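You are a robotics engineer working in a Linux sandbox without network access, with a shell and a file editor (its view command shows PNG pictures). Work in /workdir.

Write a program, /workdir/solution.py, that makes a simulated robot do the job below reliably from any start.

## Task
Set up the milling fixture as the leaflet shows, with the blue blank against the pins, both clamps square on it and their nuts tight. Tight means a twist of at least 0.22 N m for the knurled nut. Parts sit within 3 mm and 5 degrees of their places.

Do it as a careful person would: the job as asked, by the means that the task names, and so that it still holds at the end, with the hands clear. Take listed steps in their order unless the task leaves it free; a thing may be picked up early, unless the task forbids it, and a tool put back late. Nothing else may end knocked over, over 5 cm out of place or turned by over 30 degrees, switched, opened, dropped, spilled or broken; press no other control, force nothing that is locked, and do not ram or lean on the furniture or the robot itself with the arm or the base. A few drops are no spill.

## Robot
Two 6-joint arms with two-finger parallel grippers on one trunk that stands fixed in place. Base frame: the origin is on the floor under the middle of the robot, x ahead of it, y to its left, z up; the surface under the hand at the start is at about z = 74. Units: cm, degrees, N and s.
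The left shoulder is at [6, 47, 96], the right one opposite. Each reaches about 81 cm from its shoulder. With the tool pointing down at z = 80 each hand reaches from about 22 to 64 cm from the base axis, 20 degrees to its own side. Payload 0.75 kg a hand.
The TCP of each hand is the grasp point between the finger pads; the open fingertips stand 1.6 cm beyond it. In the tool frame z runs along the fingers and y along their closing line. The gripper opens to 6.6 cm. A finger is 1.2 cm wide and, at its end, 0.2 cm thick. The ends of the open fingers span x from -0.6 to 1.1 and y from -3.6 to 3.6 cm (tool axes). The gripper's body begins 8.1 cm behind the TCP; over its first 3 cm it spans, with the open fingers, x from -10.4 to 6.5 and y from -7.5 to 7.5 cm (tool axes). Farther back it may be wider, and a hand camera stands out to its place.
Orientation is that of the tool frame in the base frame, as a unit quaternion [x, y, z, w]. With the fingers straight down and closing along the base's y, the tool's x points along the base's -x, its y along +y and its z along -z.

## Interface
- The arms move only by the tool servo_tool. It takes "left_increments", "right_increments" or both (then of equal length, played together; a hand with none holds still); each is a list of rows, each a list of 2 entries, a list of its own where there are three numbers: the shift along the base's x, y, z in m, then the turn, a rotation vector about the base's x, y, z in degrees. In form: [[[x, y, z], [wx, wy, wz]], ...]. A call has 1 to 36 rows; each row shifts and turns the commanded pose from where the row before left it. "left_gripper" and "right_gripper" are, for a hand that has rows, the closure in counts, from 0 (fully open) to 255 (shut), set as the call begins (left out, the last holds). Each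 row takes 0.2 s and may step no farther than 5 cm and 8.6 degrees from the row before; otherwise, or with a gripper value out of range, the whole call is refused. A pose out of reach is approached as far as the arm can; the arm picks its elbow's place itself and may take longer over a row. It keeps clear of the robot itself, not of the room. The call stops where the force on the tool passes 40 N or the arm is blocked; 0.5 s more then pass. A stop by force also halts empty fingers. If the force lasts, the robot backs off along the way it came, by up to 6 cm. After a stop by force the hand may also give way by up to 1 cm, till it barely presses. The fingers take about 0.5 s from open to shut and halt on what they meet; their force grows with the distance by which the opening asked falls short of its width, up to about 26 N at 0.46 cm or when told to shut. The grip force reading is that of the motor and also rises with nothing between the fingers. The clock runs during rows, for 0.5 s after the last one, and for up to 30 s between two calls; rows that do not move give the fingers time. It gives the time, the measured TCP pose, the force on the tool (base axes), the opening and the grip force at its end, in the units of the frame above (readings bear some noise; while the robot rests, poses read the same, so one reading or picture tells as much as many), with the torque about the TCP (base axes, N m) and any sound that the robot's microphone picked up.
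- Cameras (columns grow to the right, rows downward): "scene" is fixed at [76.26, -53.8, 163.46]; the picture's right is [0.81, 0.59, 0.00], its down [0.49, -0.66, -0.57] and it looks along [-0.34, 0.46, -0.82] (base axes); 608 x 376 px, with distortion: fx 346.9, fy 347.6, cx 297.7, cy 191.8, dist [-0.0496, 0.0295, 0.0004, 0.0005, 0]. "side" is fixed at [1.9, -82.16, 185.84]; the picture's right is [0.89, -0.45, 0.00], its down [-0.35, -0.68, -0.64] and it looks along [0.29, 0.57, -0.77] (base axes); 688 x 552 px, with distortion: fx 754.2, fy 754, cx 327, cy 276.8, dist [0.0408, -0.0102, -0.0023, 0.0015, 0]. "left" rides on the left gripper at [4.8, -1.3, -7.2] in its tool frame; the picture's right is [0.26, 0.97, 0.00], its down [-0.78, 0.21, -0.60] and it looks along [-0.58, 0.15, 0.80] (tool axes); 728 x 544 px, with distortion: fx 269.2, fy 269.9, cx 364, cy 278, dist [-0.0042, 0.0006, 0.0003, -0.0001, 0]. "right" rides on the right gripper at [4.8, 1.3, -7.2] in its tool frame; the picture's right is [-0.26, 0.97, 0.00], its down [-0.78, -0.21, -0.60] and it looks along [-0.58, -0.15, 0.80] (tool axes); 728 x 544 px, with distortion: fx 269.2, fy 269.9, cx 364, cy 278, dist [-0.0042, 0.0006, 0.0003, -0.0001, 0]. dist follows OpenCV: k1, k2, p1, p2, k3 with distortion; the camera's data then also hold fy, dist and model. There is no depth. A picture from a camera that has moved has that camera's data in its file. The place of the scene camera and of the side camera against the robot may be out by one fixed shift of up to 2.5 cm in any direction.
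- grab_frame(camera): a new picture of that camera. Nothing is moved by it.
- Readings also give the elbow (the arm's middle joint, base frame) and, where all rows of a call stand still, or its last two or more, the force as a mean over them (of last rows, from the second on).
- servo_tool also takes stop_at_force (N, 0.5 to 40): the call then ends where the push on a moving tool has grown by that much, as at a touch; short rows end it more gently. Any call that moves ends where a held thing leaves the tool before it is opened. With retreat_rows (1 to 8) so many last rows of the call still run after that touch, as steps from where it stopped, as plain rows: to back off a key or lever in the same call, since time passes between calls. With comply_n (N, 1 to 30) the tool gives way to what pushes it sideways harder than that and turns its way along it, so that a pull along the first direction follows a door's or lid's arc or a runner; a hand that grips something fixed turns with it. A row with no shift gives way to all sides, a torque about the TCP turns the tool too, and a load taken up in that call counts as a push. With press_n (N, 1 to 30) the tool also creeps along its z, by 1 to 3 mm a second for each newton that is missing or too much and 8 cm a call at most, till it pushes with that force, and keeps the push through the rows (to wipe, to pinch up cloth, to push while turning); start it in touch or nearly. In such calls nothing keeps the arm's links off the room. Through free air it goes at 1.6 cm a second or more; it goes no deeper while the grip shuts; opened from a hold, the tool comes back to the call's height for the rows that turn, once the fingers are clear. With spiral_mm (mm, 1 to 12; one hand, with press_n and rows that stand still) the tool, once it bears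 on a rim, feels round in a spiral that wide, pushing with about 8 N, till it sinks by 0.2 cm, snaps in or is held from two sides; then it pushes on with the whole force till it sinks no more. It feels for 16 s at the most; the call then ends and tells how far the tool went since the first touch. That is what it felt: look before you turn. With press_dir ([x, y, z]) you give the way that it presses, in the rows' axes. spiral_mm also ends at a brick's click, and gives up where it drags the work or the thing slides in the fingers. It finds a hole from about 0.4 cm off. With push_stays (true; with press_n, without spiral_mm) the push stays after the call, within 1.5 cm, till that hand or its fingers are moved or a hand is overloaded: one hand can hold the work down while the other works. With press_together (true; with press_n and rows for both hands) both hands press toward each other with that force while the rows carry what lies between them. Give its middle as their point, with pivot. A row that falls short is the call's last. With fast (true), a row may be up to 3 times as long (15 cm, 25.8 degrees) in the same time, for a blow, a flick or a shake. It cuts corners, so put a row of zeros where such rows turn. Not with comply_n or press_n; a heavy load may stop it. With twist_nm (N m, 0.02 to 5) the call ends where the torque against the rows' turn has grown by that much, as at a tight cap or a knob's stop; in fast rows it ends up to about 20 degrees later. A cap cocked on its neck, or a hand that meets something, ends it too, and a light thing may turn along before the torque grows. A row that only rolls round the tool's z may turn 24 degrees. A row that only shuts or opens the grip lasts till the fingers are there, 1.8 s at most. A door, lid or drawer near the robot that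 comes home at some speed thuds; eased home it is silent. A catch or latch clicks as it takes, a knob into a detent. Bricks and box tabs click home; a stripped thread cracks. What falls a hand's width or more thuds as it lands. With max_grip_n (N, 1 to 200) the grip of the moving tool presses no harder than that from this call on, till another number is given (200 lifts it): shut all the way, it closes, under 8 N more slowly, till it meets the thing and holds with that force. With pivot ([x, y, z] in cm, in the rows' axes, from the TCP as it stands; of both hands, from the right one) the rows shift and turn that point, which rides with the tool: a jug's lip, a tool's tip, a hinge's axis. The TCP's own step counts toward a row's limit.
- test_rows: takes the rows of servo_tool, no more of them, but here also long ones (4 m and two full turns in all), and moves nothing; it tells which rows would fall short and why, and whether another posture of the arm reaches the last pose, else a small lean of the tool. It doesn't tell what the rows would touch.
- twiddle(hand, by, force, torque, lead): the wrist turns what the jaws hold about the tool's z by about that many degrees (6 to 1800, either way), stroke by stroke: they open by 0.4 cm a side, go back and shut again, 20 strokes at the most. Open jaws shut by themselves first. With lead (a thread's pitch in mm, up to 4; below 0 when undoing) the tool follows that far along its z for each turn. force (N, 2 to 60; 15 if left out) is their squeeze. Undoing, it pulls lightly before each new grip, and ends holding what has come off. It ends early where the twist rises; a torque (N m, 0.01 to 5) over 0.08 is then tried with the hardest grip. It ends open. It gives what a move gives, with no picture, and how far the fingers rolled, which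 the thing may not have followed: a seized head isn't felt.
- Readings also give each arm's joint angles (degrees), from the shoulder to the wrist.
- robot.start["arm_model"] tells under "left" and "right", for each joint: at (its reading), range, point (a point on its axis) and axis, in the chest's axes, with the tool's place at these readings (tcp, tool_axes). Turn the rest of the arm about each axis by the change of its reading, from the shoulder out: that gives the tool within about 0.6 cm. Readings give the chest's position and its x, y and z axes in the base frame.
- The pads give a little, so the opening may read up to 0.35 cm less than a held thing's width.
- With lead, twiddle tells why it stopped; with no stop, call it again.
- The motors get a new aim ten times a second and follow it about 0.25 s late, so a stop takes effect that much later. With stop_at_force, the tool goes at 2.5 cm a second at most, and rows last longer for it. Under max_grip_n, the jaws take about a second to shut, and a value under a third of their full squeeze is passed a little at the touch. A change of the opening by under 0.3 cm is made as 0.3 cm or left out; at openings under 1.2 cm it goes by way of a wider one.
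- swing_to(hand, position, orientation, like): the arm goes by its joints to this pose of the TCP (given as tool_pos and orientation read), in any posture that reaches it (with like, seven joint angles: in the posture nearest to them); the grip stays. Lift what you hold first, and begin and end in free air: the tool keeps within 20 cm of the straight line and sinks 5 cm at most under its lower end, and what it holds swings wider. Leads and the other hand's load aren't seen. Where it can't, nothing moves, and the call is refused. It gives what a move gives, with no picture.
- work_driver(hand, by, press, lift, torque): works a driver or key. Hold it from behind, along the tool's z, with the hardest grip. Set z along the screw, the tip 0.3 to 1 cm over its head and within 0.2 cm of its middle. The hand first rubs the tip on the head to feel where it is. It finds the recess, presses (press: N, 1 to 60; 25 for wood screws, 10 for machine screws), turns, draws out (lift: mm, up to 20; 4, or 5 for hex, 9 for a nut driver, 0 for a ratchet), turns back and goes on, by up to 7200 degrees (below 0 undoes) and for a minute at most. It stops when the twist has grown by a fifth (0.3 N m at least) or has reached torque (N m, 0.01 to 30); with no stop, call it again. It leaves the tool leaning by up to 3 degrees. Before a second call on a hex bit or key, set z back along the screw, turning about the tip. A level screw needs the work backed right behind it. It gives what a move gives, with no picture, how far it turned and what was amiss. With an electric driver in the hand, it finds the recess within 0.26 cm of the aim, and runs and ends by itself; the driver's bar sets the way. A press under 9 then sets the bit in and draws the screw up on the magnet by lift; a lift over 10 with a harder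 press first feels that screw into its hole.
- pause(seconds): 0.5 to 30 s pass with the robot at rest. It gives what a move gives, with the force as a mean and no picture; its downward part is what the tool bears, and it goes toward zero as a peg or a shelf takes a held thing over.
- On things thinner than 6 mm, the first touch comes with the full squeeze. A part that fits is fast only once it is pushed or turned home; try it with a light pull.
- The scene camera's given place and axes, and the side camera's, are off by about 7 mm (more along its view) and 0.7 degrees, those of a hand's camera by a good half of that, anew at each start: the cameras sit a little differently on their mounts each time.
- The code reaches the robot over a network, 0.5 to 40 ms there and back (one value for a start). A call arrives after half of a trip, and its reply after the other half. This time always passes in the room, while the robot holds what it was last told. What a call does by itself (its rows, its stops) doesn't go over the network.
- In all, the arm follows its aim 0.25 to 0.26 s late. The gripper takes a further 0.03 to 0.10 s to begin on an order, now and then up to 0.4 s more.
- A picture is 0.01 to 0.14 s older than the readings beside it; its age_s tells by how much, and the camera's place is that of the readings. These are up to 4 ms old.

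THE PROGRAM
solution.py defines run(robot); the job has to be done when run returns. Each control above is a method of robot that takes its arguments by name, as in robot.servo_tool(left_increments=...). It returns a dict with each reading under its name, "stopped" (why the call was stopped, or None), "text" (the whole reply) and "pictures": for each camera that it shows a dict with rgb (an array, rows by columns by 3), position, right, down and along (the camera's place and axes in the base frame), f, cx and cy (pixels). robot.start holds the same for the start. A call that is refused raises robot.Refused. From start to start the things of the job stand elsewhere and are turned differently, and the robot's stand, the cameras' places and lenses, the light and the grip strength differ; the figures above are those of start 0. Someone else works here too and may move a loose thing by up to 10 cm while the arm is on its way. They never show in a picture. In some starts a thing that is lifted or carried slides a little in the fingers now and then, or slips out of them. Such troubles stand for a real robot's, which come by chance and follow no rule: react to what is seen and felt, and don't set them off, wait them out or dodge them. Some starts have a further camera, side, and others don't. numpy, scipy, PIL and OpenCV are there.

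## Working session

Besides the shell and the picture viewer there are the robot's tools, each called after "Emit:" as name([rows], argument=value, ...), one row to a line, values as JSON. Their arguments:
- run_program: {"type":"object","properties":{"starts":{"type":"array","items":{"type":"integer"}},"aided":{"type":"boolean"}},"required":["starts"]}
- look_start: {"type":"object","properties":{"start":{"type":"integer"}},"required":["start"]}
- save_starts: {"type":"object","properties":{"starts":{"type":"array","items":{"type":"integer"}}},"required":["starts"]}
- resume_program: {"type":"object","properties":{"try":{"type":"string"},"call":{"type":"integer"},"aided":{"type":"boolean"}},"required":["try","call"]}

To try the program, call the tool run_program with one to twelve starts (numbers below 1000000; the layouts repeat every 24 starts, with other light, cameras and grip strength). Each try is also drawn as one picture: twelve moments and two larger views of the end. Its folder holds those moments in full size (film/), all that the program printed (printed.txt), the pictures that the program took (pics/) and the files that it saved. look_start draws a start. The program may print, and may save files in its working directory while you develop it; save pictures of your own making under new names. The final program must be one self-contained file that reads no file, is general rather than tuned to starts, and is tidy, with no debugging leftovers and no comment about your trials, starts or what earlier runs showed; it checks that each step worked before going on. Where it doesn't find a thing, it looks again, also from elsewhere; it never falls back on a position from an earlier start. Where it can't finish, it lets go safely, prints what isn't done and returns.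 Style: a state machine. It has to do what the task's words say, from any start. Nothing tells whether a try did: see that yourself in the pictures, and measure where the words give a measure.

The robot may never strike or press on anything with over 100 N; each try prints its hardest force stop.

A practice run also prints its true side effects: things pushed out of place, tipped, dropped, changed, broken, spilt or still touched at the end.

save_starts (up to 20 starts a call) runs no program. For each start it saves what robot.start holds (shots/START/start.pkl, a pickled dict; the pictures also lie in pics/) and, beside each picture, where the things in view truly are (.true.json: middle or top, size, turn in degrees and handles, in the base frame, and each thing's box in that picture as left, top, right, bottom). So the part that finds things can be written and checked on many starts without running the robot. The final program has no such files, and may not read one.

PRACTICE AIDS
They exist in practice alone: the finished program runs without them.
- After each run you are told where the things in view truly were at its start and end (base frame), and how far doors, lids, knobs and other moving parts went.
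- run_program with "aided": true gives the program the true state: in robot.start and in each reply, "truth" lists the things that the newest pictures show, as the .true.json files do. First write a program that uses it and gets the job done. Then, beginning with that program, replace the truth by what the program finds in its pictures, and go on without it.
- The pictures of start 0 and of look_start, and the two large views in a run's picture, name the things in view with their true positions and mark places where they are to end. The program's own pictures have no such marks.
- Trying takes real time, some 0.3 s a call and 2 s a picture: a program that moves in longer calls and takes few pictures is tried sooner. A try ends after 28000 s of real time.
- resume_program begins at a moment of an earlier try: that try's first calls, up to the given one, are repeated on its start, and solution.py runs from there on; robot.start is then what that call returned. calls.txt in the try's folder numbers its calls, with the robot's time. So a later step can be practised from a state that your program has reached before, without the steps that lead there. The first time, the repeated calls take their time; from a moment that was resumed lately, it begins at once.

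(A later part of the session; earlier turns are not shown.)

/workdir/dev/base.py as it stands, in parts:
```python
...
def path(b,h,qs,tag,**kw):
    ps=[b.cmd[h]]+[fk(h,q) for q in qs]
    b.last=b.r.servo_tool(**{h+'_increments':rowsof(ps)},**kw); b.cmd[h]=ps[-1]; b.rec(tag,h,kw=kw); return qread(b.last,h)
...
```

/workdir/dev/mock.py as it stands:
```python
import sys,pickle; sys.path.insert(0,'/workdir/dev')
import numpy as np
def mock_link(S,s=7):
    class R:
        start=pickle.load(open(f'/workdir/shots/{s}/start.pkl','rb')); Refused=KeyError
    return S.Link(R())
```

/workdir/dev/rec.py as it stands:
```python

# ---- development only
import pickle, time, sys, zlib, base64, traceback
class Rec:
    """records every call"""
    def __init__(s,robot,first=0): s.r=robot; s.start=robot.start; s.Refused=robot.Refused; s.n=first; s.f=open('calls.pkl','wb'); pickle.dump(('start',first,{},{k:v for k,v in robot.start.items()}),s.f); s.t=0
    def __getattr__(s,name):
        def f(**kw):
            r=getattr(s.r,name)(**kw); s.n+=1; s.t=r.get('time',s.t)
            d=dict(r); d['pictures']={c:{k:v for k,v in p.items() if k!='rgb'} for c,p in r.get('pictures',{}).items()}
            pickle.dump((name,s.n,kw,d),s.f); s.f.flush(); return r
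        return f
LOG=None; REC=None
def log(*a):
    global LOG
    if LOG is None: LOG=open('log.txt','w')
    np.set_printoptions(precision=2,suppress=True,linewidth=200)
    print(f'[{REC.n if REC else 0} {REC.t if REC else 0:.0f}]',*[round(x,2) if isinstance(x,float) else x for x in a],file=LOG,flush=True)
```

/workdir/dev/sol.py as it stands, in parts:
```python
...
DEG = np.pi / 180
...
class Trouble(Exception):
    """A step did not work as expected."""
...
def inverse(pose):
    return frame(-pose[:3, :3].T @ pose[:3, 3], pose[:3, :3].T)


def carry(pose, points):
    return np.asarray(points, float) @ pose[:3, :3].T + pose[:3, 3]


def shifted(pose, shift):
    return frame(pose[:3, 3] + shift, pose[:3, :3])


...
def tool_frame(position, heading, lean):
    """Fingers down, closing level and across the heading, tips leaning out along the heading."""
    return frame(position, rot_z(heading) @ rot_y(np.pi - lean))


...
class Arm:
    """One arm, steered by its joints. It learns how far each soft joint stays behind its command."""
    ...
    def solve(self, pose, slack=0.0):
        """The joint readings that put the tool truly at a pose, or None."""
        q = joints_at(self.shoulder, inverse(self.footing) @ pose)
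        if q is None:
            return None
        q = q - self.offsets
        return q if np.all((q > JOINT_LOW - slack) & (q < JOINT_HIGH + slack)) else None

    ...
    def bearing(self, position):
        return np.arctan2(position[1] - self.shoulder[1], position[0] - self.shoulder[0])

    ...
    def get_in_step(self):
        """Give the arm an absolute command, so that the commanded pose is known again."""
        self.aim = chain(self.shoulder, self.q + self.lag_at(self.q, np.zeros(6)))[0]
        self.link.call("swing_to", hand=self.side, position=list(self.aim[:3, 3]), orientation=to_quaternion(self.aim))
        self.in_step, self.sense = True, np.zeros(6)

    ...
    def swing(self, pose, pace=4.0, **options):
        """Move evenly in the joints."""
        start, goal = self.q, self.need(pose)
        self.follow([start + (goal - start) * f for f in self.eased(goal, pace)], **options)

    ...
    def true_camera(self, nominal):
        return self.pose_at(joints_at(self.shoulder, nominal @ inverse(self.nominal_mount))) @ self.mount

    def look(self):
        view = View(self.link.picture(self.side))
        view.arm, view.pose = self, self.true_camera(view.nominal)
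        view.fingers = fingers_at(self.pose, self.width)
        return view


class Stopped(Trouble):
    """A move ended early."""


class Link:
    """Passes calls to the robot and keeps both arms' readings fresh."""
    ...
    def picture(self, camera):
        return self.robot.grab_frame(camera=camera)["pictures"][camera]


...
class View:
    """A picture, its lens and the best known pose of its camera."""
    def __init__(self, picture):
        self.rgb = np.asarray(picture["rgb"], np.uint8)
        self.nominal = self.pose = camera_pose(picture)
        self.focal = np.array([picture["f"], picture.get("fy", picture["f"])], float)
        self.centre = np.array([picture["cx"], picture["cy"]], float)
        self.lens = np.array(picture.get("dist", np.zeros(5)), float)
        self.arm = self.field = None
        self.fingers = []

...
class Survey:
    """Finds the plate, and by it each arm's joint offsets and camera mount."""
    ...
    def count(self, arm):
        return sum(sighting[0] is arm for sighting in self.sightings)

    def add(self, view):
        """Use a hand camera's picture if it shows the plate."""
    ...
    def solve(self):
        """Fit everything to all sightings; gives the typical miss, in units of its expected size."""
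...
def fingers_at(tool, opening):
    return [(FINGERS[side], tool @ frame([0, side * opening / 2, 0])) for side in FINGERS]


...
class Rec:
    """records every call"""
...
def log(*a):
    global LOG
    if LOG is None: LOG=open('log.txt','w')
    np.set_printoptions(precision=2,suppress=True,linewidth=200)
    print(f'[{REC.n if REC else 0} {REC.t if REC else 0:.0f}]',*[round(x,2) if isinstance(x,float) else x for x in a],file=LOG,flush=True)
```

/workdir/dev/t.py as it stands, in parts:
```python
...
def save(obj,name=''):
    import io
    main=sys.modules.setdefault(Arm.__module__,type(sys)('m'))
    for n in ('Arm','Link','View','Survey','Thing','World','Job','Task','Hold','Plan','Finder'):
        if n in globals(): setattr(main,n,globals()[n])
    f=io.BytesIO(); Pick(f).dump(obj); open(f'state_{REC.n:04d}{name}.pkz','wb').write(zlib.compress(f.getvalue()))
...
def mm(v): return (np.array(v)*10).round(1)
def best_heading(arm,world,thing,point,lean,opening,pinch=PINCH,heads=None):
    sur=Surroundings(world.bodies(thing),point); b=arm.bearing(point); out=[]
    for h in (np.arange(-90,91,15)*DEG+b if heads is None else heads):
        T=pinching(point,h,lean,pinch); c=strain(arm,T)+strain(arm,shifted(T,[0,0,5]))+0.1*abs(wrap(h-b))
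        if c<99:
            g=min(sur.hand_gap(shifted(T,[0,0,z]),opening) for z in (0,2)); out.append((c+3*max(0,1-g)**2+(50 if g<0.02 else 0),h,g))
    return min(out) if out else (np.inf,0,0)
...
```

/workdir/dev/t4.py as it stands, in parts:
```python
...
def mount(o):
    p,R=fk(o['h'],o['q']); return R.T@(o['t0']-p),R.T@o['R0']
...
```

```bash
cd /workdir && cat > src/45_scout.py <<'E'

# ---------------------------------------------------------------- looking round

BENCH = 74.0
# Place, heading and lean of the left hand; the right one mirrors them.
PARKED = ((28, 46, 97), 0, 0)
LOOKOUTS = (((38, 10, 94), -35, 6), ((30, 8, 94), -50, 0), ((29, 27, 95), -15, 0), ((44, 27, 95), -25, 15),
            ((46, 46, 95), 0, 15), PARKED)
PLATE_VIEWS = ((0, 0), (55, 5), (35, 30), (0, 40), (-35, 30), (-55, 5), (0, -20))


def posted(arm, post):
    (x, y, z), heading, lean = post
    side = np.sign(arm.shoulder[1])
    return tool_frame([x, side * y, z], side * heading * DEG, lean * DEG)


def view_pose(arm, target, distance, heading, lean, lowest):
    """A pose in reach, near the wished one, from which the camera sees a point clear of the fingers; or None."""
    sight = np.array([-np.sin(20 * DEG), 0, np.cos(20 * DEG)])
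    changes = itertools.product(range(-30, 41, 5), range(0, 22, 2))
    for tilt, back in sorted(changes, key=lambda change: abs(change[0]) / 5 + change[1] / 2):
        tool = tool_frame((0, 0, 0), heading, lean + tilt * DEG)
        tool = shifted(tool, target - carry(tool, arm.mount[:3, 3] + (distance + back) * sight))
        if tool[2, 3] > lowest and arm.solve(tool, -4 * DEG) is not None:
            return tool
    return None


def calibrate(arm, survey):
    """Look at the plate from many sides; gives the pictures."""
    views = []
    for post in LOOKOUTS:
        arm.swing(posted(arm, post))
        views.append(arm.look())
        if survey.add(views[-1]):
            break
    else:
        raise Trouble(f"the {arm.side} hand's camera does not find the plate")
    survey.solve()
    for heading, lean in PLATE_VIEWS:
        centre = survey.plate[:3, 3]
        tool = view_pose(arm, centre, 20, arm.bearing(centre) + heading * DEG, lean * DEG, BENCH + 12)
        if tool is not None:
            arm.swing(tool)
            views.append(arm.look())
            if survey.add(views[-1]):
                survey.solve()
    return views


def scan(arm, posts):
    views = []
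    for post in posts:
        arm.swing(posted(arm, post))
        views.append(arm.look())
    return views
E
python3 - <<'E'
import re
p='/workdir/src/10_arm.py'; s=open(p).read()
s=s.replace('''        view = View(self.link.picture(self.side))
        view.arm, view.pose = self, self.true_camera(view.nominal)
        view.fingers = fingers_at(self.pose, self.width)
        return view
''','''        view = View(self.link.picture(self.side))
        view.arm, view.opening = self, self.width
        return self.place(view)

    def place(self, view):
        """Give a picture the pose that the best known errors imply."""
        view.pose = self.true_camera(view.nominal)
        view.fingers = fingers_at(view.pose @ inverse(self.mount), view.opening)
        return view
''')
open(p,'w').write(s)
p='/workdir/src/20_plate.py'; s=open(p).read()
s=s.replace("self.arm = self.field = None","self.arm = self.opening = self.field = None")
open(p,'w').write(s)
E
cat > dev/x4.py <<'E'
def run(robot):
    global REC
    REC=Rec(robot); link=Link(REC); arms=list(link.arms.values()); survey=Survey(arms,BENCH); views=[]
    look=Arm.look
    def looked(a):
        v=look(a); v.n=REC.n; return v
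    Arm.look=looked
    for a in arms: a.get_in_step(); a.swing(posted(a,PARKED))
    for a in arms:
        try:
            views+=calibrate(a,survey); views+=scan(a,LOOKOUTS[1:]); log(a.side,survey.count(a),survey.solve(),survey.values[:3],survey.values[3]/DEG,a.offsets/DEG)
        except Trouble as e: log('TROUBLE',e); a.get_in_step(); a.swing(posted(a,PARKED))
    for v in views: v.arm.place(v); v.rgb=None
    sc=link.picture('scene')
    save((link,survey,views))
E
bash dev/build.sh dev/rec.py dev/t.py dev/x4.py 2>&1; sed -i 's/^def best_heading(arm,world,thing,point,lean,opening,pinch=PINCH,heads=None)/def best_heading(arm,world,thing,point,lean,opening,pinch=None,heads=None)/' dev/t.py; bash dev/build.sh dev/rec.py dev/t.py dev/x4.py; python3 - <<'E'
import sys; sys.path.insert(0,'/workdir/dev')
import sol as S
from sol import *
from mock import mock_link
l=mock_link(S)
for a in l.arms.values():
    for p in LOOKOUTS: print(a.side,p,(a.solve(posted(a,p))/DEG).round())
    for c in ((40,-15),(55,0),(45,10)):
        c=np.array([*c,76.4]); print([None if (T:=view_pose(a,c,20,a.bearing(c)+h*DEG,le*DEG,86)) is None else T[:3,3].round().tolist() for h,le in PLATE_VIEWS])
E
```

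```text
left ((38, 10, 94), -35, 6) [-50.  24.  79.   2.  71. -15.]
left ((30, 8, 94), -50, 0) [-58.  22.  83.   0.  75.  -8.]
left ((29, 27, 95), -15, 0) [-41.  -6. 119.   0.  67. -26.]
left ((44, 27, 95), -25, 15) [-28.   7. 104.   1.  54.  -4.]
left ((46, 46, 95), 0, 15) [ -2.   2. 110.   1.  53.  -2.]
left ((28, 46, 97), 0, 0) [ -3. -24. 131.   0.  73.  -3.]
[[38.0, -9.0, 87.0], [28.0, -12.0, 86.0], [35.0, -11.0, 86.0], [38.0, -9.0, 86.0], [42.0, -6.0, 87.0], None, [38.0, -9.0, 87.0]]
[[52.0, 4.0, 87.0], [45.0, -1.0, 89.0], [49.0, 2.0, 86.0], [51.0, 6.0, 86.0], [55.0, 7.0, 86.0], [58.0, 13.0, 88.0], [52.0, 4.0, 87.0]]
[[44.0, 12.0, 88.0], [42.0, 11.0, 88.0], [39.0, 12.0, 86.0], [41.0, 16.0, 86.0], [45.0, 17.0, 86.0], [47.0, 13.0, 88.0], [46.0, 11.0, 88.0]]
right ((38, 10, 94), -35, 6) [50. 24. 79. -2. 71. 15.]
right ((30, 8, 94), -50, 0) [58. 22. 83. -0. 75.  8.]
right ((29, 27, 95), -15, 0) [ 41.  -6. 119.  -0.  67.  26.]
right ((44, 27, 95), -25, 15) [ 28.   7. 104.  -1.  54.   4.]
right ((46, 46, 95), 0, 15) [  2.   2. 110.  -1.  53.   2.]
right ((28, 46, 97), 0, 0) [  3. -24. 131.  -0.  73.   3.]
[[39.0, -17.0, 88.0], [42.0, -18.0, 88.0], [40.0, -22.0, 86.0], [36.0, -21.0, 86.0], [34.0, -17.0, 86.0], [37.0, -16.0, 88.0], [42.0, -14.0, 88.0]]
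[[52.0, -4.0, 87.0], [58.0, -13.0, 88.0], [55.0, -7.0, 86.0], [51.0, -6.0, 86.0], [49.0, -2.0, 86.0], [45.0, 1.0, 89.0], [52.0, -4.0, 87.0]]
[[43.0, 4.0, 89.0], [52.0, -4.0, 88.0], [46.0, 3.0, 86.0], [42.0, 4.0, 86.0], [39.0, 6.0, 86.0], [34.0, 9.0, 88.0], [43.0, 4.0, 89.0]]
```

Emit:
run_program(starts=[0,1,2,3,4,5,6,7,8,9,10,11])

```text
start 0: the program ran to its end; ended at 75 s after 59 calls; force stops 0; side effects: none; picture: runs/013_start0/film.png
truly, at the start (base frame, cm): rest button middle [33.8, 24.9, 75.3], turned 109.0 degrees; rest button middle [44.2, 5.4, 75.3], turned -99.0 degrees; rest button middle [30.9, -4.8, 75.3], turned -134.0 degrees; locating pin middle [48.7, 27.2, 75.8], turned 154.0 degrees; locating pin middle [30.6, 9.5, 75.8], turned 146.0 degrees; locating pin middle [33.1, 14.4, 75.8], turned 162.0 degrees; heel post middle [56.3, -9.9, 75.9], turned 8.0 degrees; heel post middle [31.3, 1.6, 75.9], turned 142.0 degrees; blued blank middle [68.9, -28.2, 74.6], turned 173.0 degrees; strap clamp middle [55.8, -29.5, 74.6], turned 166.0 degrees; thick washer middle [29.6, -23.8, 75.9], turned -94.0 degrees; strap clamp middle [47.1, -34.0, 74.6], turned 88.0 degrees; thick washer middle [29.2, -29.8, 75.9], turned -94.0 degrees; knurled nut middle [37.1, -31.9, 74.8], turned -145.0 degrees; knurled nut middle [47.6, -48.0, 74.8], turned -4.0 degrees; pin stand middle [44.0, 17.0, 75.1], turned -90.0 degrees
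truly, at the end (base frame, cm): rest button middle [33.8, 24.9, 75.3], turned 109.0 degrees; rest button middle [44.2, 5.4, 75.3], turned -99.0 degrees; rest button middle [30.9, -4.8, 75.3], turned -134.0 degrees; locating pin middle [48.7, 27.2, 75.8], turned 154.0 degrees; locating pin middle [30.6, 9.5, 75.8], turned 146.0 degrees; locating pin middle [33.1, 14.4, 75.8], turned 162.0 degrees; heel post middle [56.3, -9.9, 75.9], turned 8.0 degrees; heel post middle [31.3, 1.6, 75.9], turned 142.0 degrees; blued blank middle [68.9, -28.2, 74.6], turned 173.0 degrees; strap clamp middle [55.8, -29.5, 74.6], turned 166.0 degrees; thick washer middle [29.6, -23.8, 75.9], turned -94.0 degrees; strap clamp middle [47.1, -34.0, 74.6], turned 88.0 degrees; thick washer middle [29.2, -29.8, 75.9], turned -94.0 degrees; knurled nut middle [37.1, -31.9, 74.8], turned -145.0 degrees; knurled nut middle [47.6, -48.0, 74.8], turned -4.0 degrees; washer board middle [29.4, -26.8, 75.0], turned -94.0 degrees

start 1: the program ran to its end; ended at 72 s after 57 calls; force stops 0; side effects: none; picture: runs/013_start1/film.png
truly, at the start (base frame, cm): rest button middle [47.6, 15.6, 75.3], turned -57.0 degrees; rest button middle [43.9, 4.2, 75.3], turned -64.0 degrees; rest button middle [43.9, -3.4, 75.3], turned 7.0 degrees; locating pin middle [43.9, 35.9, 75.8], turned 137.0 degrees; locating pin middle [40.6, 17.8, 75.8], turned 178.0 degrees; locating pin middle [52.4, 16.6, 75.8], turned 46.0 degrees; heel post middle [65.0, 26.0, 75.9], turned -45.0 degrees; heel post middle [68.1, 13.8, 75.9], turned 102.0 degrees; blued blank middle [70.3, -40.3, 74.6], turned 76.0 degrees; strap clamp middle [54.8, -16.2, 74.6], turned 75.0 degrees; thick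 washer middle [44.9, -24.1, 75.9], turned -86.0 degrees; strap clamp middle [59.1, -30.9, 74.6], turned -13.0 degrees; thick washer middle [45.3, -30.1, 75.9], turned -86.0 degrees; knurled nut middle [45.2, -42.2, 74.8], turned 112.0 degrees; knurled nut middle [51.7, -33.0, 74.8], turned -16.0 degrees; washer board middle [45.1, -27.1, 75.0], turned -86.0 degrees
truly, at the end (base frame, cm): rest button middle [47.6, 15.6, 75.3], turned -57.0 degrees; rest button middle [43.9, 4.2, 75.3], turned -64.0 degrees; rest button middle [43.9, -3.4, 75.3], turned 7.0 degrees; locating pin middle [43.9, 35.9, 75.8], turned 137.0 degrees; locating pin middle [40.6, 17.8, 75.8], turned 178.0 degrees; locating pin middle [52.4, 16.6, 75.8], turned 46.0 degrees; heel post middle [65.0, 26.0, 75.9], turned -45.0 degrees; heel post middle [68.1, 13.8, 75.9], turned 102.0 degrees; blued blank middle [70.3, -40.3, 74.6], turned 76.0 degrees; strap clamp middle [54.8, -16.2, 74.6], turned 75.0 degrees; thick washer middle [44.9, -24.1, 75.9], turned -86.0 degrees; strap clamp middle [59.1, -30.9, 74.6], turned -13.0 degrees; thick washer middle [45.3, -30.1, 75.9], turned -86.0 degrees; knurled nut middle [45.2, -42.2, 74.8], turned 112.0 degrees; knurled nut middle [51.7, -33.0, 74.8], turned -16.0 degrees; washer board middle [45.1, -27.1, 75.0], turned -86.0 degrees

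start 2: the program ran to its end; ended at 72 s after 59 calls; force stops 0; side effects: none; picture: runs/013_start2/film.png
truly, at the start (base frame, cm): rest button middle [51.8, 26.4, 75.3], turned 14.0 degrees; rest button middle [33.8, 17.1, 75.3], turned -41.0 degrees; rest button middle [32.7, 52.6, 75.3], turned 5.0 degrees; locating pin middle [30.2, 37.1, 75.8], turned -133.0 degrees; locating pin middle [29.5, 16.1, 75.8], turned 169.0 degrees; locating pin middle [28.7, 23.1, 75.8], turned 28.0 degrees; heel post middle [56.6, 20.8, 75.9], turned 119.0 degrees; heel post middle [26.9, 26.9, 75.9], turned -66.0 degrees; blued blank middle [62.0, -2.3, 74.6], turned -97.0 degrees; strap clamp middle [46.7, -8.7, 74.6], turned 19.0 degrees; thick washer middle [30.6, -15.8, 75.9], turned -56.0 degrees; strap clamp middle [54.6, -19.6, 74.6], turned -9.0 degrees; thick washer middle [33.9, -20.8, 75.9], turned -56.0 degrees; knurled nut middle [43.9, -31.4, 74.8], turned -166.0 degrees; knurled nut middle [60.5, -24.0, 74.8], turned -79.0 degrees; pin stand middle [44.0, 37.0, 75.1], turned -90.0 degrees
truly, at the end (base frame, cm): rest button middle [51.8, 26.4, 75.3], turned 14.0 degrees; rest button middle [33.8, 17.1, 75.3], turned -41.0 degrees; rest button middle [32.7, 52.6, 75.3], turned 5.0 degrees; locating pin middle [30.2, 37.1, 75.8], turned -133.0 degrees; locating pin middle [29.5, 16.1, 75.8], turned 169.0 degrees; locating pin middle [28.7, 23.1, 75.8], turned 28.0 degrees; heel post middle [56.6, 20.8, 75.9], turned 119.0 degrees; heel post middle [26.9, 26.9, 75.9], turned -66.0 degrees; blued blank middle [62.0, -2.3, 74.6], turned -97.0 degrees; strap clamp middle [46.7, -8.7, 74.6], turned 19.0 degrees; thick washer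 middle [30.6, -15.8, 75.9], turned -56.0 degrees; strap clamp middle [54.6, -19.6, 74.6], turned -9.0 degrees; thick washer middle [33.9, -20.8, 75.9], turned -56.0 degrees; knurled nut middle [43.9, -31.4, 74.8], turned -166.0 degrees; knurled nut middle [60.5, -24.0, 74.8], turned -79.0 degrees; pin stand middle [44.0, 37.0, 75.1], turned -90.0 degrees

start 3: the program ran to its end; ended at 74 s after 59 calls; force stops 0; side effects: none; picture: runs/013_start3/film.png
truly, at the start (base frame, cm): rest button middle [54.4, 31.5, 75.3], turned -118.0 degrees; rest button middle [28.9, 3.8, 75.3], turned -70.0 degrees; rest button middle [32.5, 12.1, 75.3], turned 59.0 degrees; locating pin middle [53.6, 44.8, 75.8], turned 129.0 degrees; locating pin middle [41.5, 38.0, 76.6], turned -105.0 degrees; locating pin middle [29.9, 37.2, 74.7], turned -106.0 degrees; heel post middle [31.6, 23.8, 75.9], turned -135.0 degrees; heel post middle [56.0, 21.1, 75.9], turned -37.0 degrees; blued blank middle [59.9, -21.3, 74.6], turned -162.0 degrees; strap clamp middle [50.9, -7.6, 74.6], turned -86.0 degrees; thick washer middle [35.5, -17.6, 75.9], turned -104.0 degrees; strap clamp middle [45.0, -14.0, 74.6], turned -111.0 degrees; thick washer middle [34.1, -23.4, 75.9], turned -104.0 degrees; knurled nut middle [46.2, -24.8, 74.8], turned 75.0 degrees; knurled nut middle [42.6, -34.6, 74.8], turned -151.0 degrees; washer board middle [34.8, -20.5, 75.0], turned -104.0 degrees
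truly, at the end (base frame, cm): rest button middle [54.4, 31.5, 75.3], turned -118.0 degrees; rest button middle [28.9, 3.8, 75.3], turned -70.0 degrees; rest button middle [32.5, 12.1, 75.3], turned 59.0 degrees; locating pin middle [53.6, 44.8, 75.8], turned 129.0 degrees; locating pin middle [41.5, 38.0, 76.6], turned -105.0 degrees; locating pin middle [29.9, 37.2, 74.7], turned -106.0 degrees; heel post middle [31.6, 23.8, 75.9], turned -135.0 degrees; heel post middle [56.0, 21.1, 75.9], turned -37.0 degrees; blued blank middle [59.9, -21.3, 74.6], turned -162.0 degrees; strap clamp middle [50.9, -7.6, 74.6], turned -86.0 degrees; thick washer middle [35.5, -17.6, 75.9], turned -104.0 degrees; strap clamp middle [45.0, -14.0, 74.6], turned -111.0 degrees; thick washer middle [34.1, -23.4, 75.9], turned -104.0 degrees; knurled nut middle [46.2, -24.8, 74.8], turned 75.0 degrees; knurled nut middle [42.6, -34.6, 74.8], turned -151.0 degrees; pin stand middle [41.5, 38.0, 75.1], turned -105.0 degrees

start 4: the program ran to its end; ended at 72 s after 57 calls; force stops 0; side effects: none; picture: runs/013_start4/film.png
truly, at the start (base frame, cm): rest button middle [42.7, 40.0, 75.3], turned -101.0 degrees; rest button middle [64.8, 27.5, 75.3], turned 104.0 degrees; rest button middle [38.6, 36.8, 75.3], turned 110.0 degrees; locating pin middle [38.7, 28.8, 74.7], turned 84.0 degrees; locating pin middle [41.9, 16.0, 75.8], turned 126.0 degrees; locating pin middle [57.2, 17.2, 75.8], turned -119.0 degrees; heel post middle [33.9, 29.8, 75.9], turned -85.0 degrees; heel post middle [38.5, -0.6, 75.9], turned 49.0 degrees; blued blank middle [64.0, -19.1, 74.6], turned 74.0 degrees; strap clamp middle [44.7, -16.9, 74.6], turned 72.0 degrees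; thick washer middle [38.5, -26.5, 75.9], turned -120.0 degrees; strap clamp middle [54.3, -25.9, 74.6], turned -179.0 degrees; thick washer middle [35.6, -31.8, 75.9], turned -120.0 degrees; knurled nut middle [45.9, -35.9, 74.8], turned -150.0 degrees; knurled nut middle [56.4, -37.3, 74.8], turned -152.0 degrees; pin stand middle [49.0, 27.0, 75.1], turned -90.0 degrees
truly, at the end (base frame, cm): rest button middle [42.7, 40.0, 75.3], turned -101.0 degrees; rest button middle [64.8, 27.5, 75.3], turned 104.0 degrees; rest button middle [38.6, 36.8, 75.3], turned 110.0 degrees; locating pin middle [38.7, 28.8, 74.7], turned 84.0 degrees; locating pin middle [41.9, 16.0, 75.8], turned 126.0 degrees; locating pin middle [57.2, 17.2, 75.8], turned -119.0 degrees; heel post middle [33.9, 29.8, 75.9], turned -85.0 degrees; heel post middle [38.5, -0.6, 75.9], turned 49.0 degrees; blued blank middle [64.0, -19.1, 74.6], turned 74.0 degrees; strap clamp middle [44.7, -16.9, 74.6], turned 72.0 degrees; thick washer middle [38.5, -26.5, 75.9], turned -120.0 degrees; strap clamp middle [54.3, -25.9, 74.6], turned -179.0 degrees; thick washer middle [35.6, -31.8, 75.9], turned -120.0 degrees; knurled nut middle [45.9, -35.9, 74.8], turned -150.0 degrees; knurled nut middle [56.4, -37.3, 74.8], turned -152.0 degrees; washer board middle [37.0, -29.1, 75.0], turned -120.0 degrees

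start 5: the program ran to its end; ended at 73 s after 59 calls; force stops 0; side effects: none; picture: runs/013_start5/film.png
truly, at the start (base frame, cm): rest button middle [63.5, 18.3, 75.3], turned -66.0 degrees; rest button middle [59.9, 18.8, 75.3], turned 62.0 degrees; rest button middle [55.3, 33.1, 75.3], turned -153.0 degrees; locating pin middle [56.0, 29.3, 75.8], turned -157.0 degrees; locating pin middle [44.0, 37.0, 76.6], turned -90.0 degrees; locating pin middle [30.1, 23.0, 75.8], turned -179.0 degrees; heel post middle [54.2, 23.1, 75.9], turned 124.0 degrees; heel post middle [32.6, 36.5, 75.9], turned -76.0 degrees; blued blank middle [61.1, -14.7, 74.6], turned 119.0 degrees; strap clamp middle [44.7, -7.5, 74.6], turned 79.0 degrees; thick washer middle [34.7, -15.5, 75.9], turned -104.0 degrees; strap clamp middle [44.1, -16.8, 74.6], turned -109.0 degrees; thick washer middle [33.2, -21.4, 75.9], turned -104.0 degrees; knurled nut middle [47.7, -31.8, 74.8], turned -80.0 degrees; knurled nut middle [45.5, -23.2, 74.8], turned -119.0 degrees; washer board middle [33.9, -18.4, 75.0], turned -104.0 degrees
truly, at the end (base frame, cm): rest button middle [63.5, 18.3, 75.3], turned -66.0 degrees; rest button middle [59.9, 18.8, 75.3], turned 62.0 degrees; rest button middle [55.3, 33.1, 75.3], turned -153.0 degrees; locating pin middle [56.0, 29.3, 75.8], turned -157.0 degrees; locating pin middle [44.0, 37.0, 76.6], turned -90.0 degrees; locating pin middle [30.1, 23.0, 75.8], turned -179.0 degrees; heel post middle [54.2, 23.1, 75.9], turned 124.0 degrees; heel post middle [32.6, 36.5, 75.9], turned -76.0 degrees; blued blank middle [61.1, -14.7, 74.6], turned 119.0 degrees; strap clamp middle [44.7, -7.5, 74.6], turned 79.0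 degrees; thick washer middle [34.7, -15.5, 75.9], turned -104.0 degrees; strap clamp middle [44.1, -16.8, 74.6], turned -109.0 degrees; thick washer middle [33.2, -21.4, 75.9], turned -104.0 degrees; knurled nut middle [47.7, -31.8, 74.8], turned -80.0 degrees; knurled nut middle [45.5, -23.2, 74.8], turned -119.0 degrees; pin stand middle [44.0, 37.0, 75.1], turned -90.0 degrees

start 6: the program ran to its end; ended at 75 s after 59 calls; force stops 0; side effects: none; picture: runs/013_start6/film.png
truly, at the start (base frame, cm): rest button middle [42.0, -2.0, 76.3], turned -127.0 degrees; rest button middle [33.4, 16.3, 75.3], turned 149.0 degrees; rest button middle [56.6, -16.9, 74.7], turned -101.0 degrees; locating pin middle [45.0, 29.2, 75.8], turned -171.0 degrees; locating pin middle [29.5, 16.7, 75.8], turned -23.0 degrees; locating pin middle [39.3, 7.0, 75.8], turned 169.0 degrees; heel post middle [58.2, -3.2, 75.9], turned -11.0 degrees; heel post middle [53.2, 6.9, 75.9], turned -71.0 degrees; blued blank middle [68.0, -28.0, 74.6], turned -7.0 degrees; strap clamp middle [49.0, -28.7, 74.6], turned 153.0 degrees; thick washer middle [38.3, -35.2, 75.9], turned -103.0 degrees; strap clamp middle [47.3, -41.0, 74.6], turned 45.0 degrees; thick washer middle [37.0, -41.1, 75.9], turned -103.0 degrees; knurled nut middle [36.8, -50.4, 74.8], turned -121.0 degrees; knurled nut middle [63.3, -48.9, 74.8], turned 72.0 degrees; pin stand middle [44.0, 17.0, 75.1], turned -90.0 degrees
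truly, at the end (base frame, cm): rest button middle [42.0, -2.0, 76.3], turned -127.0 degrees; rest button middle [33.4, 16.3, 75.3], turned 149.0 degrees; rest button middle [56.6, -16.9, 74.7], turned -101.0 degrees; locating pin middle [45.0, 29.2, 75.8], turned -171.0 degrees; locating pin middle [29.5, 16.7, 75.8], turned -23.0 degrees; locating pin middle [39.3, 7.0, 75.8], turned 169.0 degrees; heel post middle [58.2, -3.2, 75.9], turned -11.0 degrees; heel post middle [53.2, 6.9, 75.9], turned -71.0 degrees; blued blank middle [68.0, -28.0, 74.6], turned -7.0 degrees; strap clamp middle [49.0, -28.7, 74.6], turned 153.0 degrees; thick washer middle [38.3, -35.2, 75.9], turned -103.0 degrees; strap clamp middle [47.3, -41.0, 74.6], turned 45.0 degrees; thick washer middle [37.0, -41.1, 75.9], turned -103.0 degrees; knurled nut middle [36.8, -50.4, 74.8], turned -121.0 degrees; knurled nut middle [63.3, -48.9, 74.8], turned 72.0 degrees; washer board middle [37.6, -38.1, 75.0], turned -103.0 degrees

start 7: the program ran to its end; ended at 74 s after 57 calls; force stops 0; side effects: none; picture: runs/013_start7/film.png
truly, at the start (base frame, cm): rest button middle [34.2, 1.2, 75.3], turned 64.0 degrees; rest button middle [37.6, 38.0, 75.3], turned -153.0 degrees; rest button middle [35.1, 25.9, 75.3], turned 141.0 degrees; locating pin middle [37.5, 29.8, 75.8], turned -72.0 degrees; locating pin middle [33.7, 18.9, 75.8], turned 48.0 degrees; locating pin middle [33.2, 7.3, 75.8], turned 144.0 degrees; heel post middle [35.4, 33.3, 75.9], turned 55.0 degrees; heel post middle [64.7, 14.9, 75.9], turned 84.0 degrees; blued blank middle [70.4, -31.4, 74.6], turned -20.0 degrees; strap clamp middle [57.2, -17.9, 74.6], turned 31.0 degrees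; thick washer middle [39.8, -23.1, 75.9], turned -98.0 degrees; strap clamp middle [39.1, -13.6, 74.6], turned -122.0 degrees; thick washer middle [39.0, -29.0, 75.9], turned -98.0 degrees; knurled nut middle [49.9, -42.1, 74.8], turned 52.0 degrees; knurled nut middle [57.3, -26.8, 74.8], turned -63.0 degrees; washer board middle [39.4, -26.1, 75.0], turned -98.0 degrees
truly, at the end (base frame, cm): rest button middle [34.2, 1.2, 75.3], turned 64.0 degrees; rest button middle [37.6, 38.0, 75.3], turned -153.0 degrees; rest button middle [35.1, 25.9, 75.3], turned 141.0 degrees; locating pin middle [37.5, 29.8, 75.8], turned -72.0 degrees; locating pin middle [33.7, 18.9, 75.8], turned 48.0 degrees; locating pin middle [33.2, 7.3, 75.8], turned 144.0 degrees; heel post middle [35.4, 33.3, 75.9], turned 55.0 degrees; heel post middle [64.7, 14.9, 75.9], turned 84.0 degrees; blued blank middle [70.4, -31.4, 74.6], turned -20.0 degrees; strap clamp middle [57.2, -17.9, 74.6], turned 31.0 degrees; thick washer middle [39.8, -23.1, 75.9], turned -98.0 degrees; strap clamp middle [39.1, -13.6, 74.6], turned -122.0 degrees; thick washer middle [39.0, -29.0, 75.9], turned -98.0 degrees; knurled nut middle [49.9, -42.1, 74.8], turned 52.0 degrees; knurled nut middle [57.3, -26.8, 74.8], turned -63.0 degrees; washer board middle [39.4, -26.1, 75.0], turned -98.0 degrees

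start 8: the program ran to its end; ended at 73 s after 59 calls; force stops 0; side effects: none; picture: runs/013_start8/film.png
truly, at the start (base frame, cm): rest button middle [35.8, 12.6, 75.3], turned 128.0 degrees; rest button middle [27.2, 15.2, 75.3], turned 39.0 degrees; rest button middle [32.5, 44.8, 75.3], turned 87.0 degrees; locating pin middle [31.2, 34.9, 75.8], turned -108.0 degrees; locating pin middle [30.1, 28.5, 75.8], turned 177.0 degrees; locating pin middle [45.4, 26.0, 75.8], turned 144.0 degrees; heel post middle [32.8, 22.7, 75.9], turned -132.0 degrees; heel post middle [27.9, 47.3, 75.9], turned -113.0 degrees; blued blank middle [65.2, -10.9, 74.6], turned 99.0 degrees; strap clamp middle [42.1, -7.2, 74.6], turned -97.0 degrees; thick washer middle [38.1, -16.0, 75.9], turned -98.0 degrees; strap clamp middle [47.8, -17.9, 74.6], turned 25.0 degrees; thick washer middle [37.3, -21.9, 75.9], turned -98.0 degrees; knurled nut middle [31.0, -20.2, 74.8], turned -84.0 degrees; knurled nut middle [47.4, -27.5, 74.8], turned -17.0 degrees; washer board middle [37.7, -19.0, 75.0], turned -98.0 degrees
truly, at the end (base frame, cm): rest button middle [35.8, 12.6, 75.3], turned 128.0 degrees; rest button middle [27.2, 15.2, 75.3], turned 39.0 degrees; rest button middle [32.5, 44.8, 75.3], turned 87.0 degrees; locating pin middle [31.2, 34.9, 75.8], turned -108.0 degrees; locating pin middle [30.1, 28.5, 75.8], turned 177.0 degrees; locating pin middle [45.4, 26.0, 75.8], turned 144.0 degrees; heel post middle [32.8, 22.7, 75.9], turned -132.0 degrees; heel post middle [27.9, 47.3, 75.9], turned -113.0 degrees; blued blank middle [65.2, -10.9, 74.6], turned 99.0 degrees; strap clamp middle [42.1, -7.2, 74.6], turned -97.0 degrees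; thick washer middle [38.1, -16.0, 75.9], turned -98.0 degrees; strap clamp middle [47.8, -17.9, 74.6], turned 25.0 degrees; thick washer middle [37.3, -21.9, 75.9], turned -98.0 degrees; knurled nut middle [31.0, -20.2, 74.8], turned -84.0 degrees; knurled nut middle [47.4, -27.5, 74.8], turned -17.0 degrees; pin stand middle [44.0, 37.0, 75.1], turned -90.0 degrees

start 9: the program ran to its end; ended at 75 s after 59 calls; force stops 0; side effects: none; picture: runs/013_start9/film.png
truly, at the start (base frame, cm): rest button middle [33.8, 22.8, 75.3], turned -6.0 degrees; rest button middle [32.2, 7.3, 75.3], turned 178.0 degrees; rest button middle [57.9, 6.8, 75.3], turned 44.0 degrees; locating pin middle [59.5, 13.5, 75.8], turned 144.0 degrees; locating pin middle [45.4, 17.8, 76.6], turned -98.0 degrees; locating pin middle [33.7, -0.8, 75.8], turned -104.0 degrees; heel post middle [29.0, 9.4, 75.9], turned -75.0 degrees; heel post middle [30.1, -2.1, 75.9], turned -107.0 degrees; blued blank middle [55.1, -39.5, 74.6], turned 65.0 degrees; strap clamp middle [44.0, -28.1, 74.6], turned 102.0 degrees; thick washer middle [30.1, -35.0, 75.9], turned -68.0 degrees; strap clamp middle [41.2, -36.5, 74.6], turned 165.0 degrees; thick washer middle [32.4, -40.5, 75.9], turned -68.0 degrees; knurled nut middle [35.5, -52.7, 74.8], turned -107.0 degrees; knurled nut middle [41.1, -48.6, 74.8], turned 176.0 degrees; pin stand middle [45.4, 17.8, 75.1], turned -98.0 degrees
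truly, at the end (base frame, cm): rest button middle [33.8, 22.8, 75.3], turned -6.0 degrees; rest button middle [32.2, 7.3, 75.3], turned 178.0 degrees; rest button middle [57.9, 6.8, 75.3], turned 44.0 degrees; locating pin middle [59.5, 13.5, 75.8], turned 144.0 degrees; locating pin middle [45.4, 17.8, 76.6], turned -98.0 degrees; locating pin middle [33.7, -0.8, 75.8], turned -104.0 degrees; heel post middle [29.0, 9.4, 75.9], turned -75.0 degrees; heel post middle [30.1, -2.1, 75.9], turned -107.0 degrees; blued blank middle [55.1, -39.5, 74.6], turned 65.0 degrees; strap clamp middle [44.0, -28.1, 74.6], turned 102.0 degrees; thick washer middle [30.1, -35.0, 75.9], turned -68.0 degrees; strap clamp middle [41.2, -36.5, 74.6], turned 165.0 degrees; thick washer middle [32.4, -40.5, 75.9], turned -68.0 degrees; knurled nut middle [35.5, -52.7, 74.8], turned -107.0 degrees; knurled nut middle [41.1, -48.6, 74.8], turned 176.0 degrees; washer board middle [31.3, -37.7, 75.0], turned -68.0 degrees

start 10: the program ran to its end; ended at 74 s after 57 calls; force stops 0; side effects: none; picture: runs/013_start10/film.png
truly, at the start (base frame, cm): rest button middle [67.0, 18.6, 75.3], turned 68.0 degrees; rest button middle [38.1, 24.2, 75.3], turned 52.0 degrees; rest button middle [44.1, 17.2, 75.3], turned 38.0 degrees; locating pin middle [39.2, 30.6, 75.8], turned -154.0 degrees; locating pin middle [59.4, 27.9, 76.6], turned -90.0 degrees; locating pin middle [37.8, 16.8, 75.8], turned 21.0 degrees; heel post middle [61.7, 43.5, 75.9], turned 21.0 degrees; heel post middle [68.2, 10.0, 75.9], turned -45.0 degrees; blued blank middle [66.0, -22.2, 74.6], turned 81.0 degrees; strap clamp middle [51.3, -14.9, 74.6], turned -93.0 degrees;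 thick washer middle [41.3, -16.1, 75.9], turned -108.0 degrees; strap clamp middle [55.1, -29.7, 74.6], turned -91.0 degrees; thick washer middle [39.5, -21.8, 75.9], turned -108.0 degrees; knurled nut middle [53.0, -38.3, 74.8], turned -34.0 degrees; knurled nut middle [70.3, -36.8, 74.8], turned 109.0 degrees; washer board middle [40.4, -19.0, 75.0], turned -108.0 degrees
truly, at the end (base frame, cm): rest button middle [67.0, 18.6, 75.3], turned 68.0 degrees; rest button middle [38.1, 24.2, 75.3], turned 52.0 degrees; rest button middle [44.1, 17.2, 75.3], turned 38.0 degrees; locating pin middle [39.2, 30.6, 75.8], turned -154.0 degrees; locating pin middle [59.4, 27.9, 76.6], turned -90.0 degrees; locating pin middle [37.8, 16.8, 75.8], turned 21.0 degrees; heel post middle [61.7, 43.5, 75.9], turned 21.0 degrees; heel post middle [68.2, 10.0, 75.9], turned -45.0 degrees; blued blank middle [66.0, -22.2, 74.6], turned 81.0 degrees; strap clamp middle [51.3, -14.9, 74.6], turned -93.0 degrees; thick washer middle [41.3, -16.1, 75.9], turned -108.0 degrees; strap clamp middle [55.1, -29.7, 74.6], turned -91.0 degrees; thick washer middle [39.5, -21.8, 75.9], turned -108.0 degrees; knurled nut middle [53.0, -38.3, 74.8], turned -34.0 degrees; knurled nut middle [70.3, -36.8, 74.8], turned 109.0 degrees; washer board middle [40.4, -19.0, 75.0], turned -108.0 degrees

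start 11: the program ran to its end; ended at 71 s after 57 calls; force stops 0; side effects: none; picture: runs/013_start11/film.png
truly, at the start (base frame, cm): rest button middle [37.1, 43.4, 75.3], turned 27.0 degrees; rest button middle [37.4, 8.9, 75.3], turned 103.0 degrees; rest button middle [32.6, 34.1, 75.3], turned 72.0 degrees; locating pin middle [75.0, 32.2, 75.8], turned -127.0 degrees; locating pin middle [63.2, 16.4, 75.8], turned -59.0 degrees; locating pin middle [42.0, 16.3, 75.8], turned 37.0 degrees; heel post middle [62.7, 29.5, 75.9], turned -170.0 degrees; heel post middle [37.6, 22.8, 75.9], turned -57.0 degrees; blued blank middle [66.1, -29.3, 74.6], turned -128.0 degrees; strap clamp middle [48.8, -18.4, 74.6], turned -93.0 degrees; thick washer middle [37.8, -17.2, 75.9], turned -100.0 degrees; strap clamp middle [59.6, -16.4, 74.6], turned -93.0 degrees; thick washer middle [36.7, -23.1, 75.9], turned -100.0 degrees; knurled nut middle [38.0, -30.8, 74.8], turned 110.0 degrees; knurled nut middle [48.4, -35.1, 74.8], turned 117.0 degrees; washer board middle [37.3, -20.2, 75.0], turned -100.0 degrees
truly, at the end (base frame, cm): rest button middle [37.1, 43.4, 75.3], turned 27.0 degrees; rest button middle [37.4, 8.9, 75.3], turned 103.0 degrees; rest button middle [32.6, 34.1, 75.3], turned 72.0 degrees; locating pin middle [75.0, 32.2, 75.8], turned -127.0 degrees; locating pin middle [63.2, 16.4, 75.8], turned -59.0 degrees; locating pin middle [42.0, 16.3, 75.8], turned 37.0 degrees; heel post middle [62.7, 29.5, 75.9], turned -170.0 degrees; heel post middle [37.6, 22.8, 75.9], turned -57.0 degrees; blued blank middle [66.1, -29.3, 74.6], turned -128.0 degrees; strap clamp middle [48.8, -18.4, 74.6], turned -93.0 degrees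; thick washer middle [37.8, -17.2, 75.9], turned -100.0 degrees; strap clamp middle [59.6, -16.4, 74.6], turned -93.0 degrees; thick washer middle [36.7, -23.1, 75.9], turned -100.0 degrees; knurled nut middle [38.0, -30.8, 74.8], turned 110.0 degrees; knurled nut middle [48.4, -35.1, 74.8], turned 117.0 degrees; washer board middle [37.3, -20.2, 75.0], turned -100.0 degrees
```

```bash
cd /workdir; ls runs; cat runs/013*/log.txt | cut -c1-200
```

```text
002_start1
004_start0
005_start0
005_start2
006_start4
006_start7
007_start4
007_start7
008_start7
009_start4
009_start7
010_start4
010_start7
011_start7
012_start7
013_start0
013_start1
013_start10
013_start11
013_start2
013_start3
013_start4
013_start5
013_start6
013_start7
013_start8
013_start9
[32 41] left 8 1.4 [ 44.39 -10.36  76.21] -0.3 [-0.04 -0.07  0.02 -1.01  0.49 -2.73]
[58 75] right 8 1.12 [ 44.64 -10.03  76.27] -0.07 [-0.07 -0.09  0.14  0.55  0.68  4.9 ]
[30 39] left 8 1.31 [55.77 -0.13 76.35] 0.1 [-0.06 -0.3   0.03  0.29 -2.23 -1.42]
[56 72] right 8 1.36 [55.17 -0.47 76.34] -0.52 [-0.38 -0.05 -0.06 -0.03  0.79 -0.8 ]
[30 39] left 8 1.0 [55.08  1.04 76.19] 0.93 [-0.01  0.48  0.13  3.25  1.91  1.2 ]
[56 74] right 8 0.85 [54.73  0.5  76.23] 0.48 [ 0.47  0.15  0.13 -0.3  -0.26  2.23]
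[30 38] left 8 0.66 [48.56 -1.38 76.38] -1.32 [-0.05 -0.09 -0.3  -4.04  1.66 -0.24]
[56 71] right 8 0.7 [49.97  0.06 76.36] 0.23 [-0.32 -0.02 -0.03  1.73 -0.53 -2.57]
[30 37] left 8 0.51 [45.86 10.37 76.39] 0.23 [ 0.   -0.02 -0.14  1.29 -1.66  3.84]
[58 72] right 8 0.56 [45.61 10.11 76.43] -0.06 [-0.35  0.03 -0.41  0.85 -0.86 -0.66]
[30 38] left 8 0.74 [45.09  9.71 76.41] -0.39 [-0.   -0.1  -0.36 -0.94 -0.31 -2.54]
[58 74] right 8 1.42 [45.15  9.84 76.32] -0.26 [-0.67  0.17  0.18  1.22  0.34 -2.71]
[30 38] left 8 0.63 [50.82  1.25 76.37] 1.15 [ 0.02  0.12 -0.1   3.65  0.51 -1.33]
[56 72] right 8 0.85 [50.44  0.8  76.29] 0.73 [-0.08  0.12 -0.14  2.02 -2.5  -2.08]
[30 38] left 8 0.8 [45.29 11.24 76.35] 1.09 [ 0.02 -0.02  0.17  3.89  1.25  0.5 ]
[58 73] right 8 0.63 [44.77 10.8  76.33] 0.51 [-1.05  0.03  0.1   4.9  -0.47 -1.38]
[32 41] left 8 0.59 [45.19 -9.55 76.34] 0.59 [ 0.06  0.11 -0.45  1.43  1.48 -0.87]
[58 75] right 8 0.56 [44.95 -9.72 76.34] 0.33 [ 0.46  0.17 -0.31  0.08 -0.23  0.02]
[30 39] left 8 0.48 [48.8  -0.77 76.36] -0.73 [ 0.02 -0.18  0.43 -2.43  0.89 -0.1 ]
[56 74] right 8 0.64 [50.    0.11 76.35] 0.44 [ 1.21 -0.12 -0.14 -2.55 -1.56  1.26]
[30 38] left 8 0.65 [44.48 10.19 76.37] 0.2 [ 0.04 -0.34  0.39  0.55  1.53 -0.91]
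[58 73] right 8 0.68 [44.63 10.4  76.37] 0.46 [-0.36 -0.1  -0.16  2.29  0.44  1.66]
[32 41] left 8 0.71 [ 45.06 -10.35  76.35] -0.48 [ 0.02 -0.1  -0.29 -1.04 -1.18 -2.48]
[58 75] right 8 0.68 [ 45.37 -10.25  76.37] -0.24 [ 0.47 -0.11  0.17 -2.16 -1.15  1.92]
```

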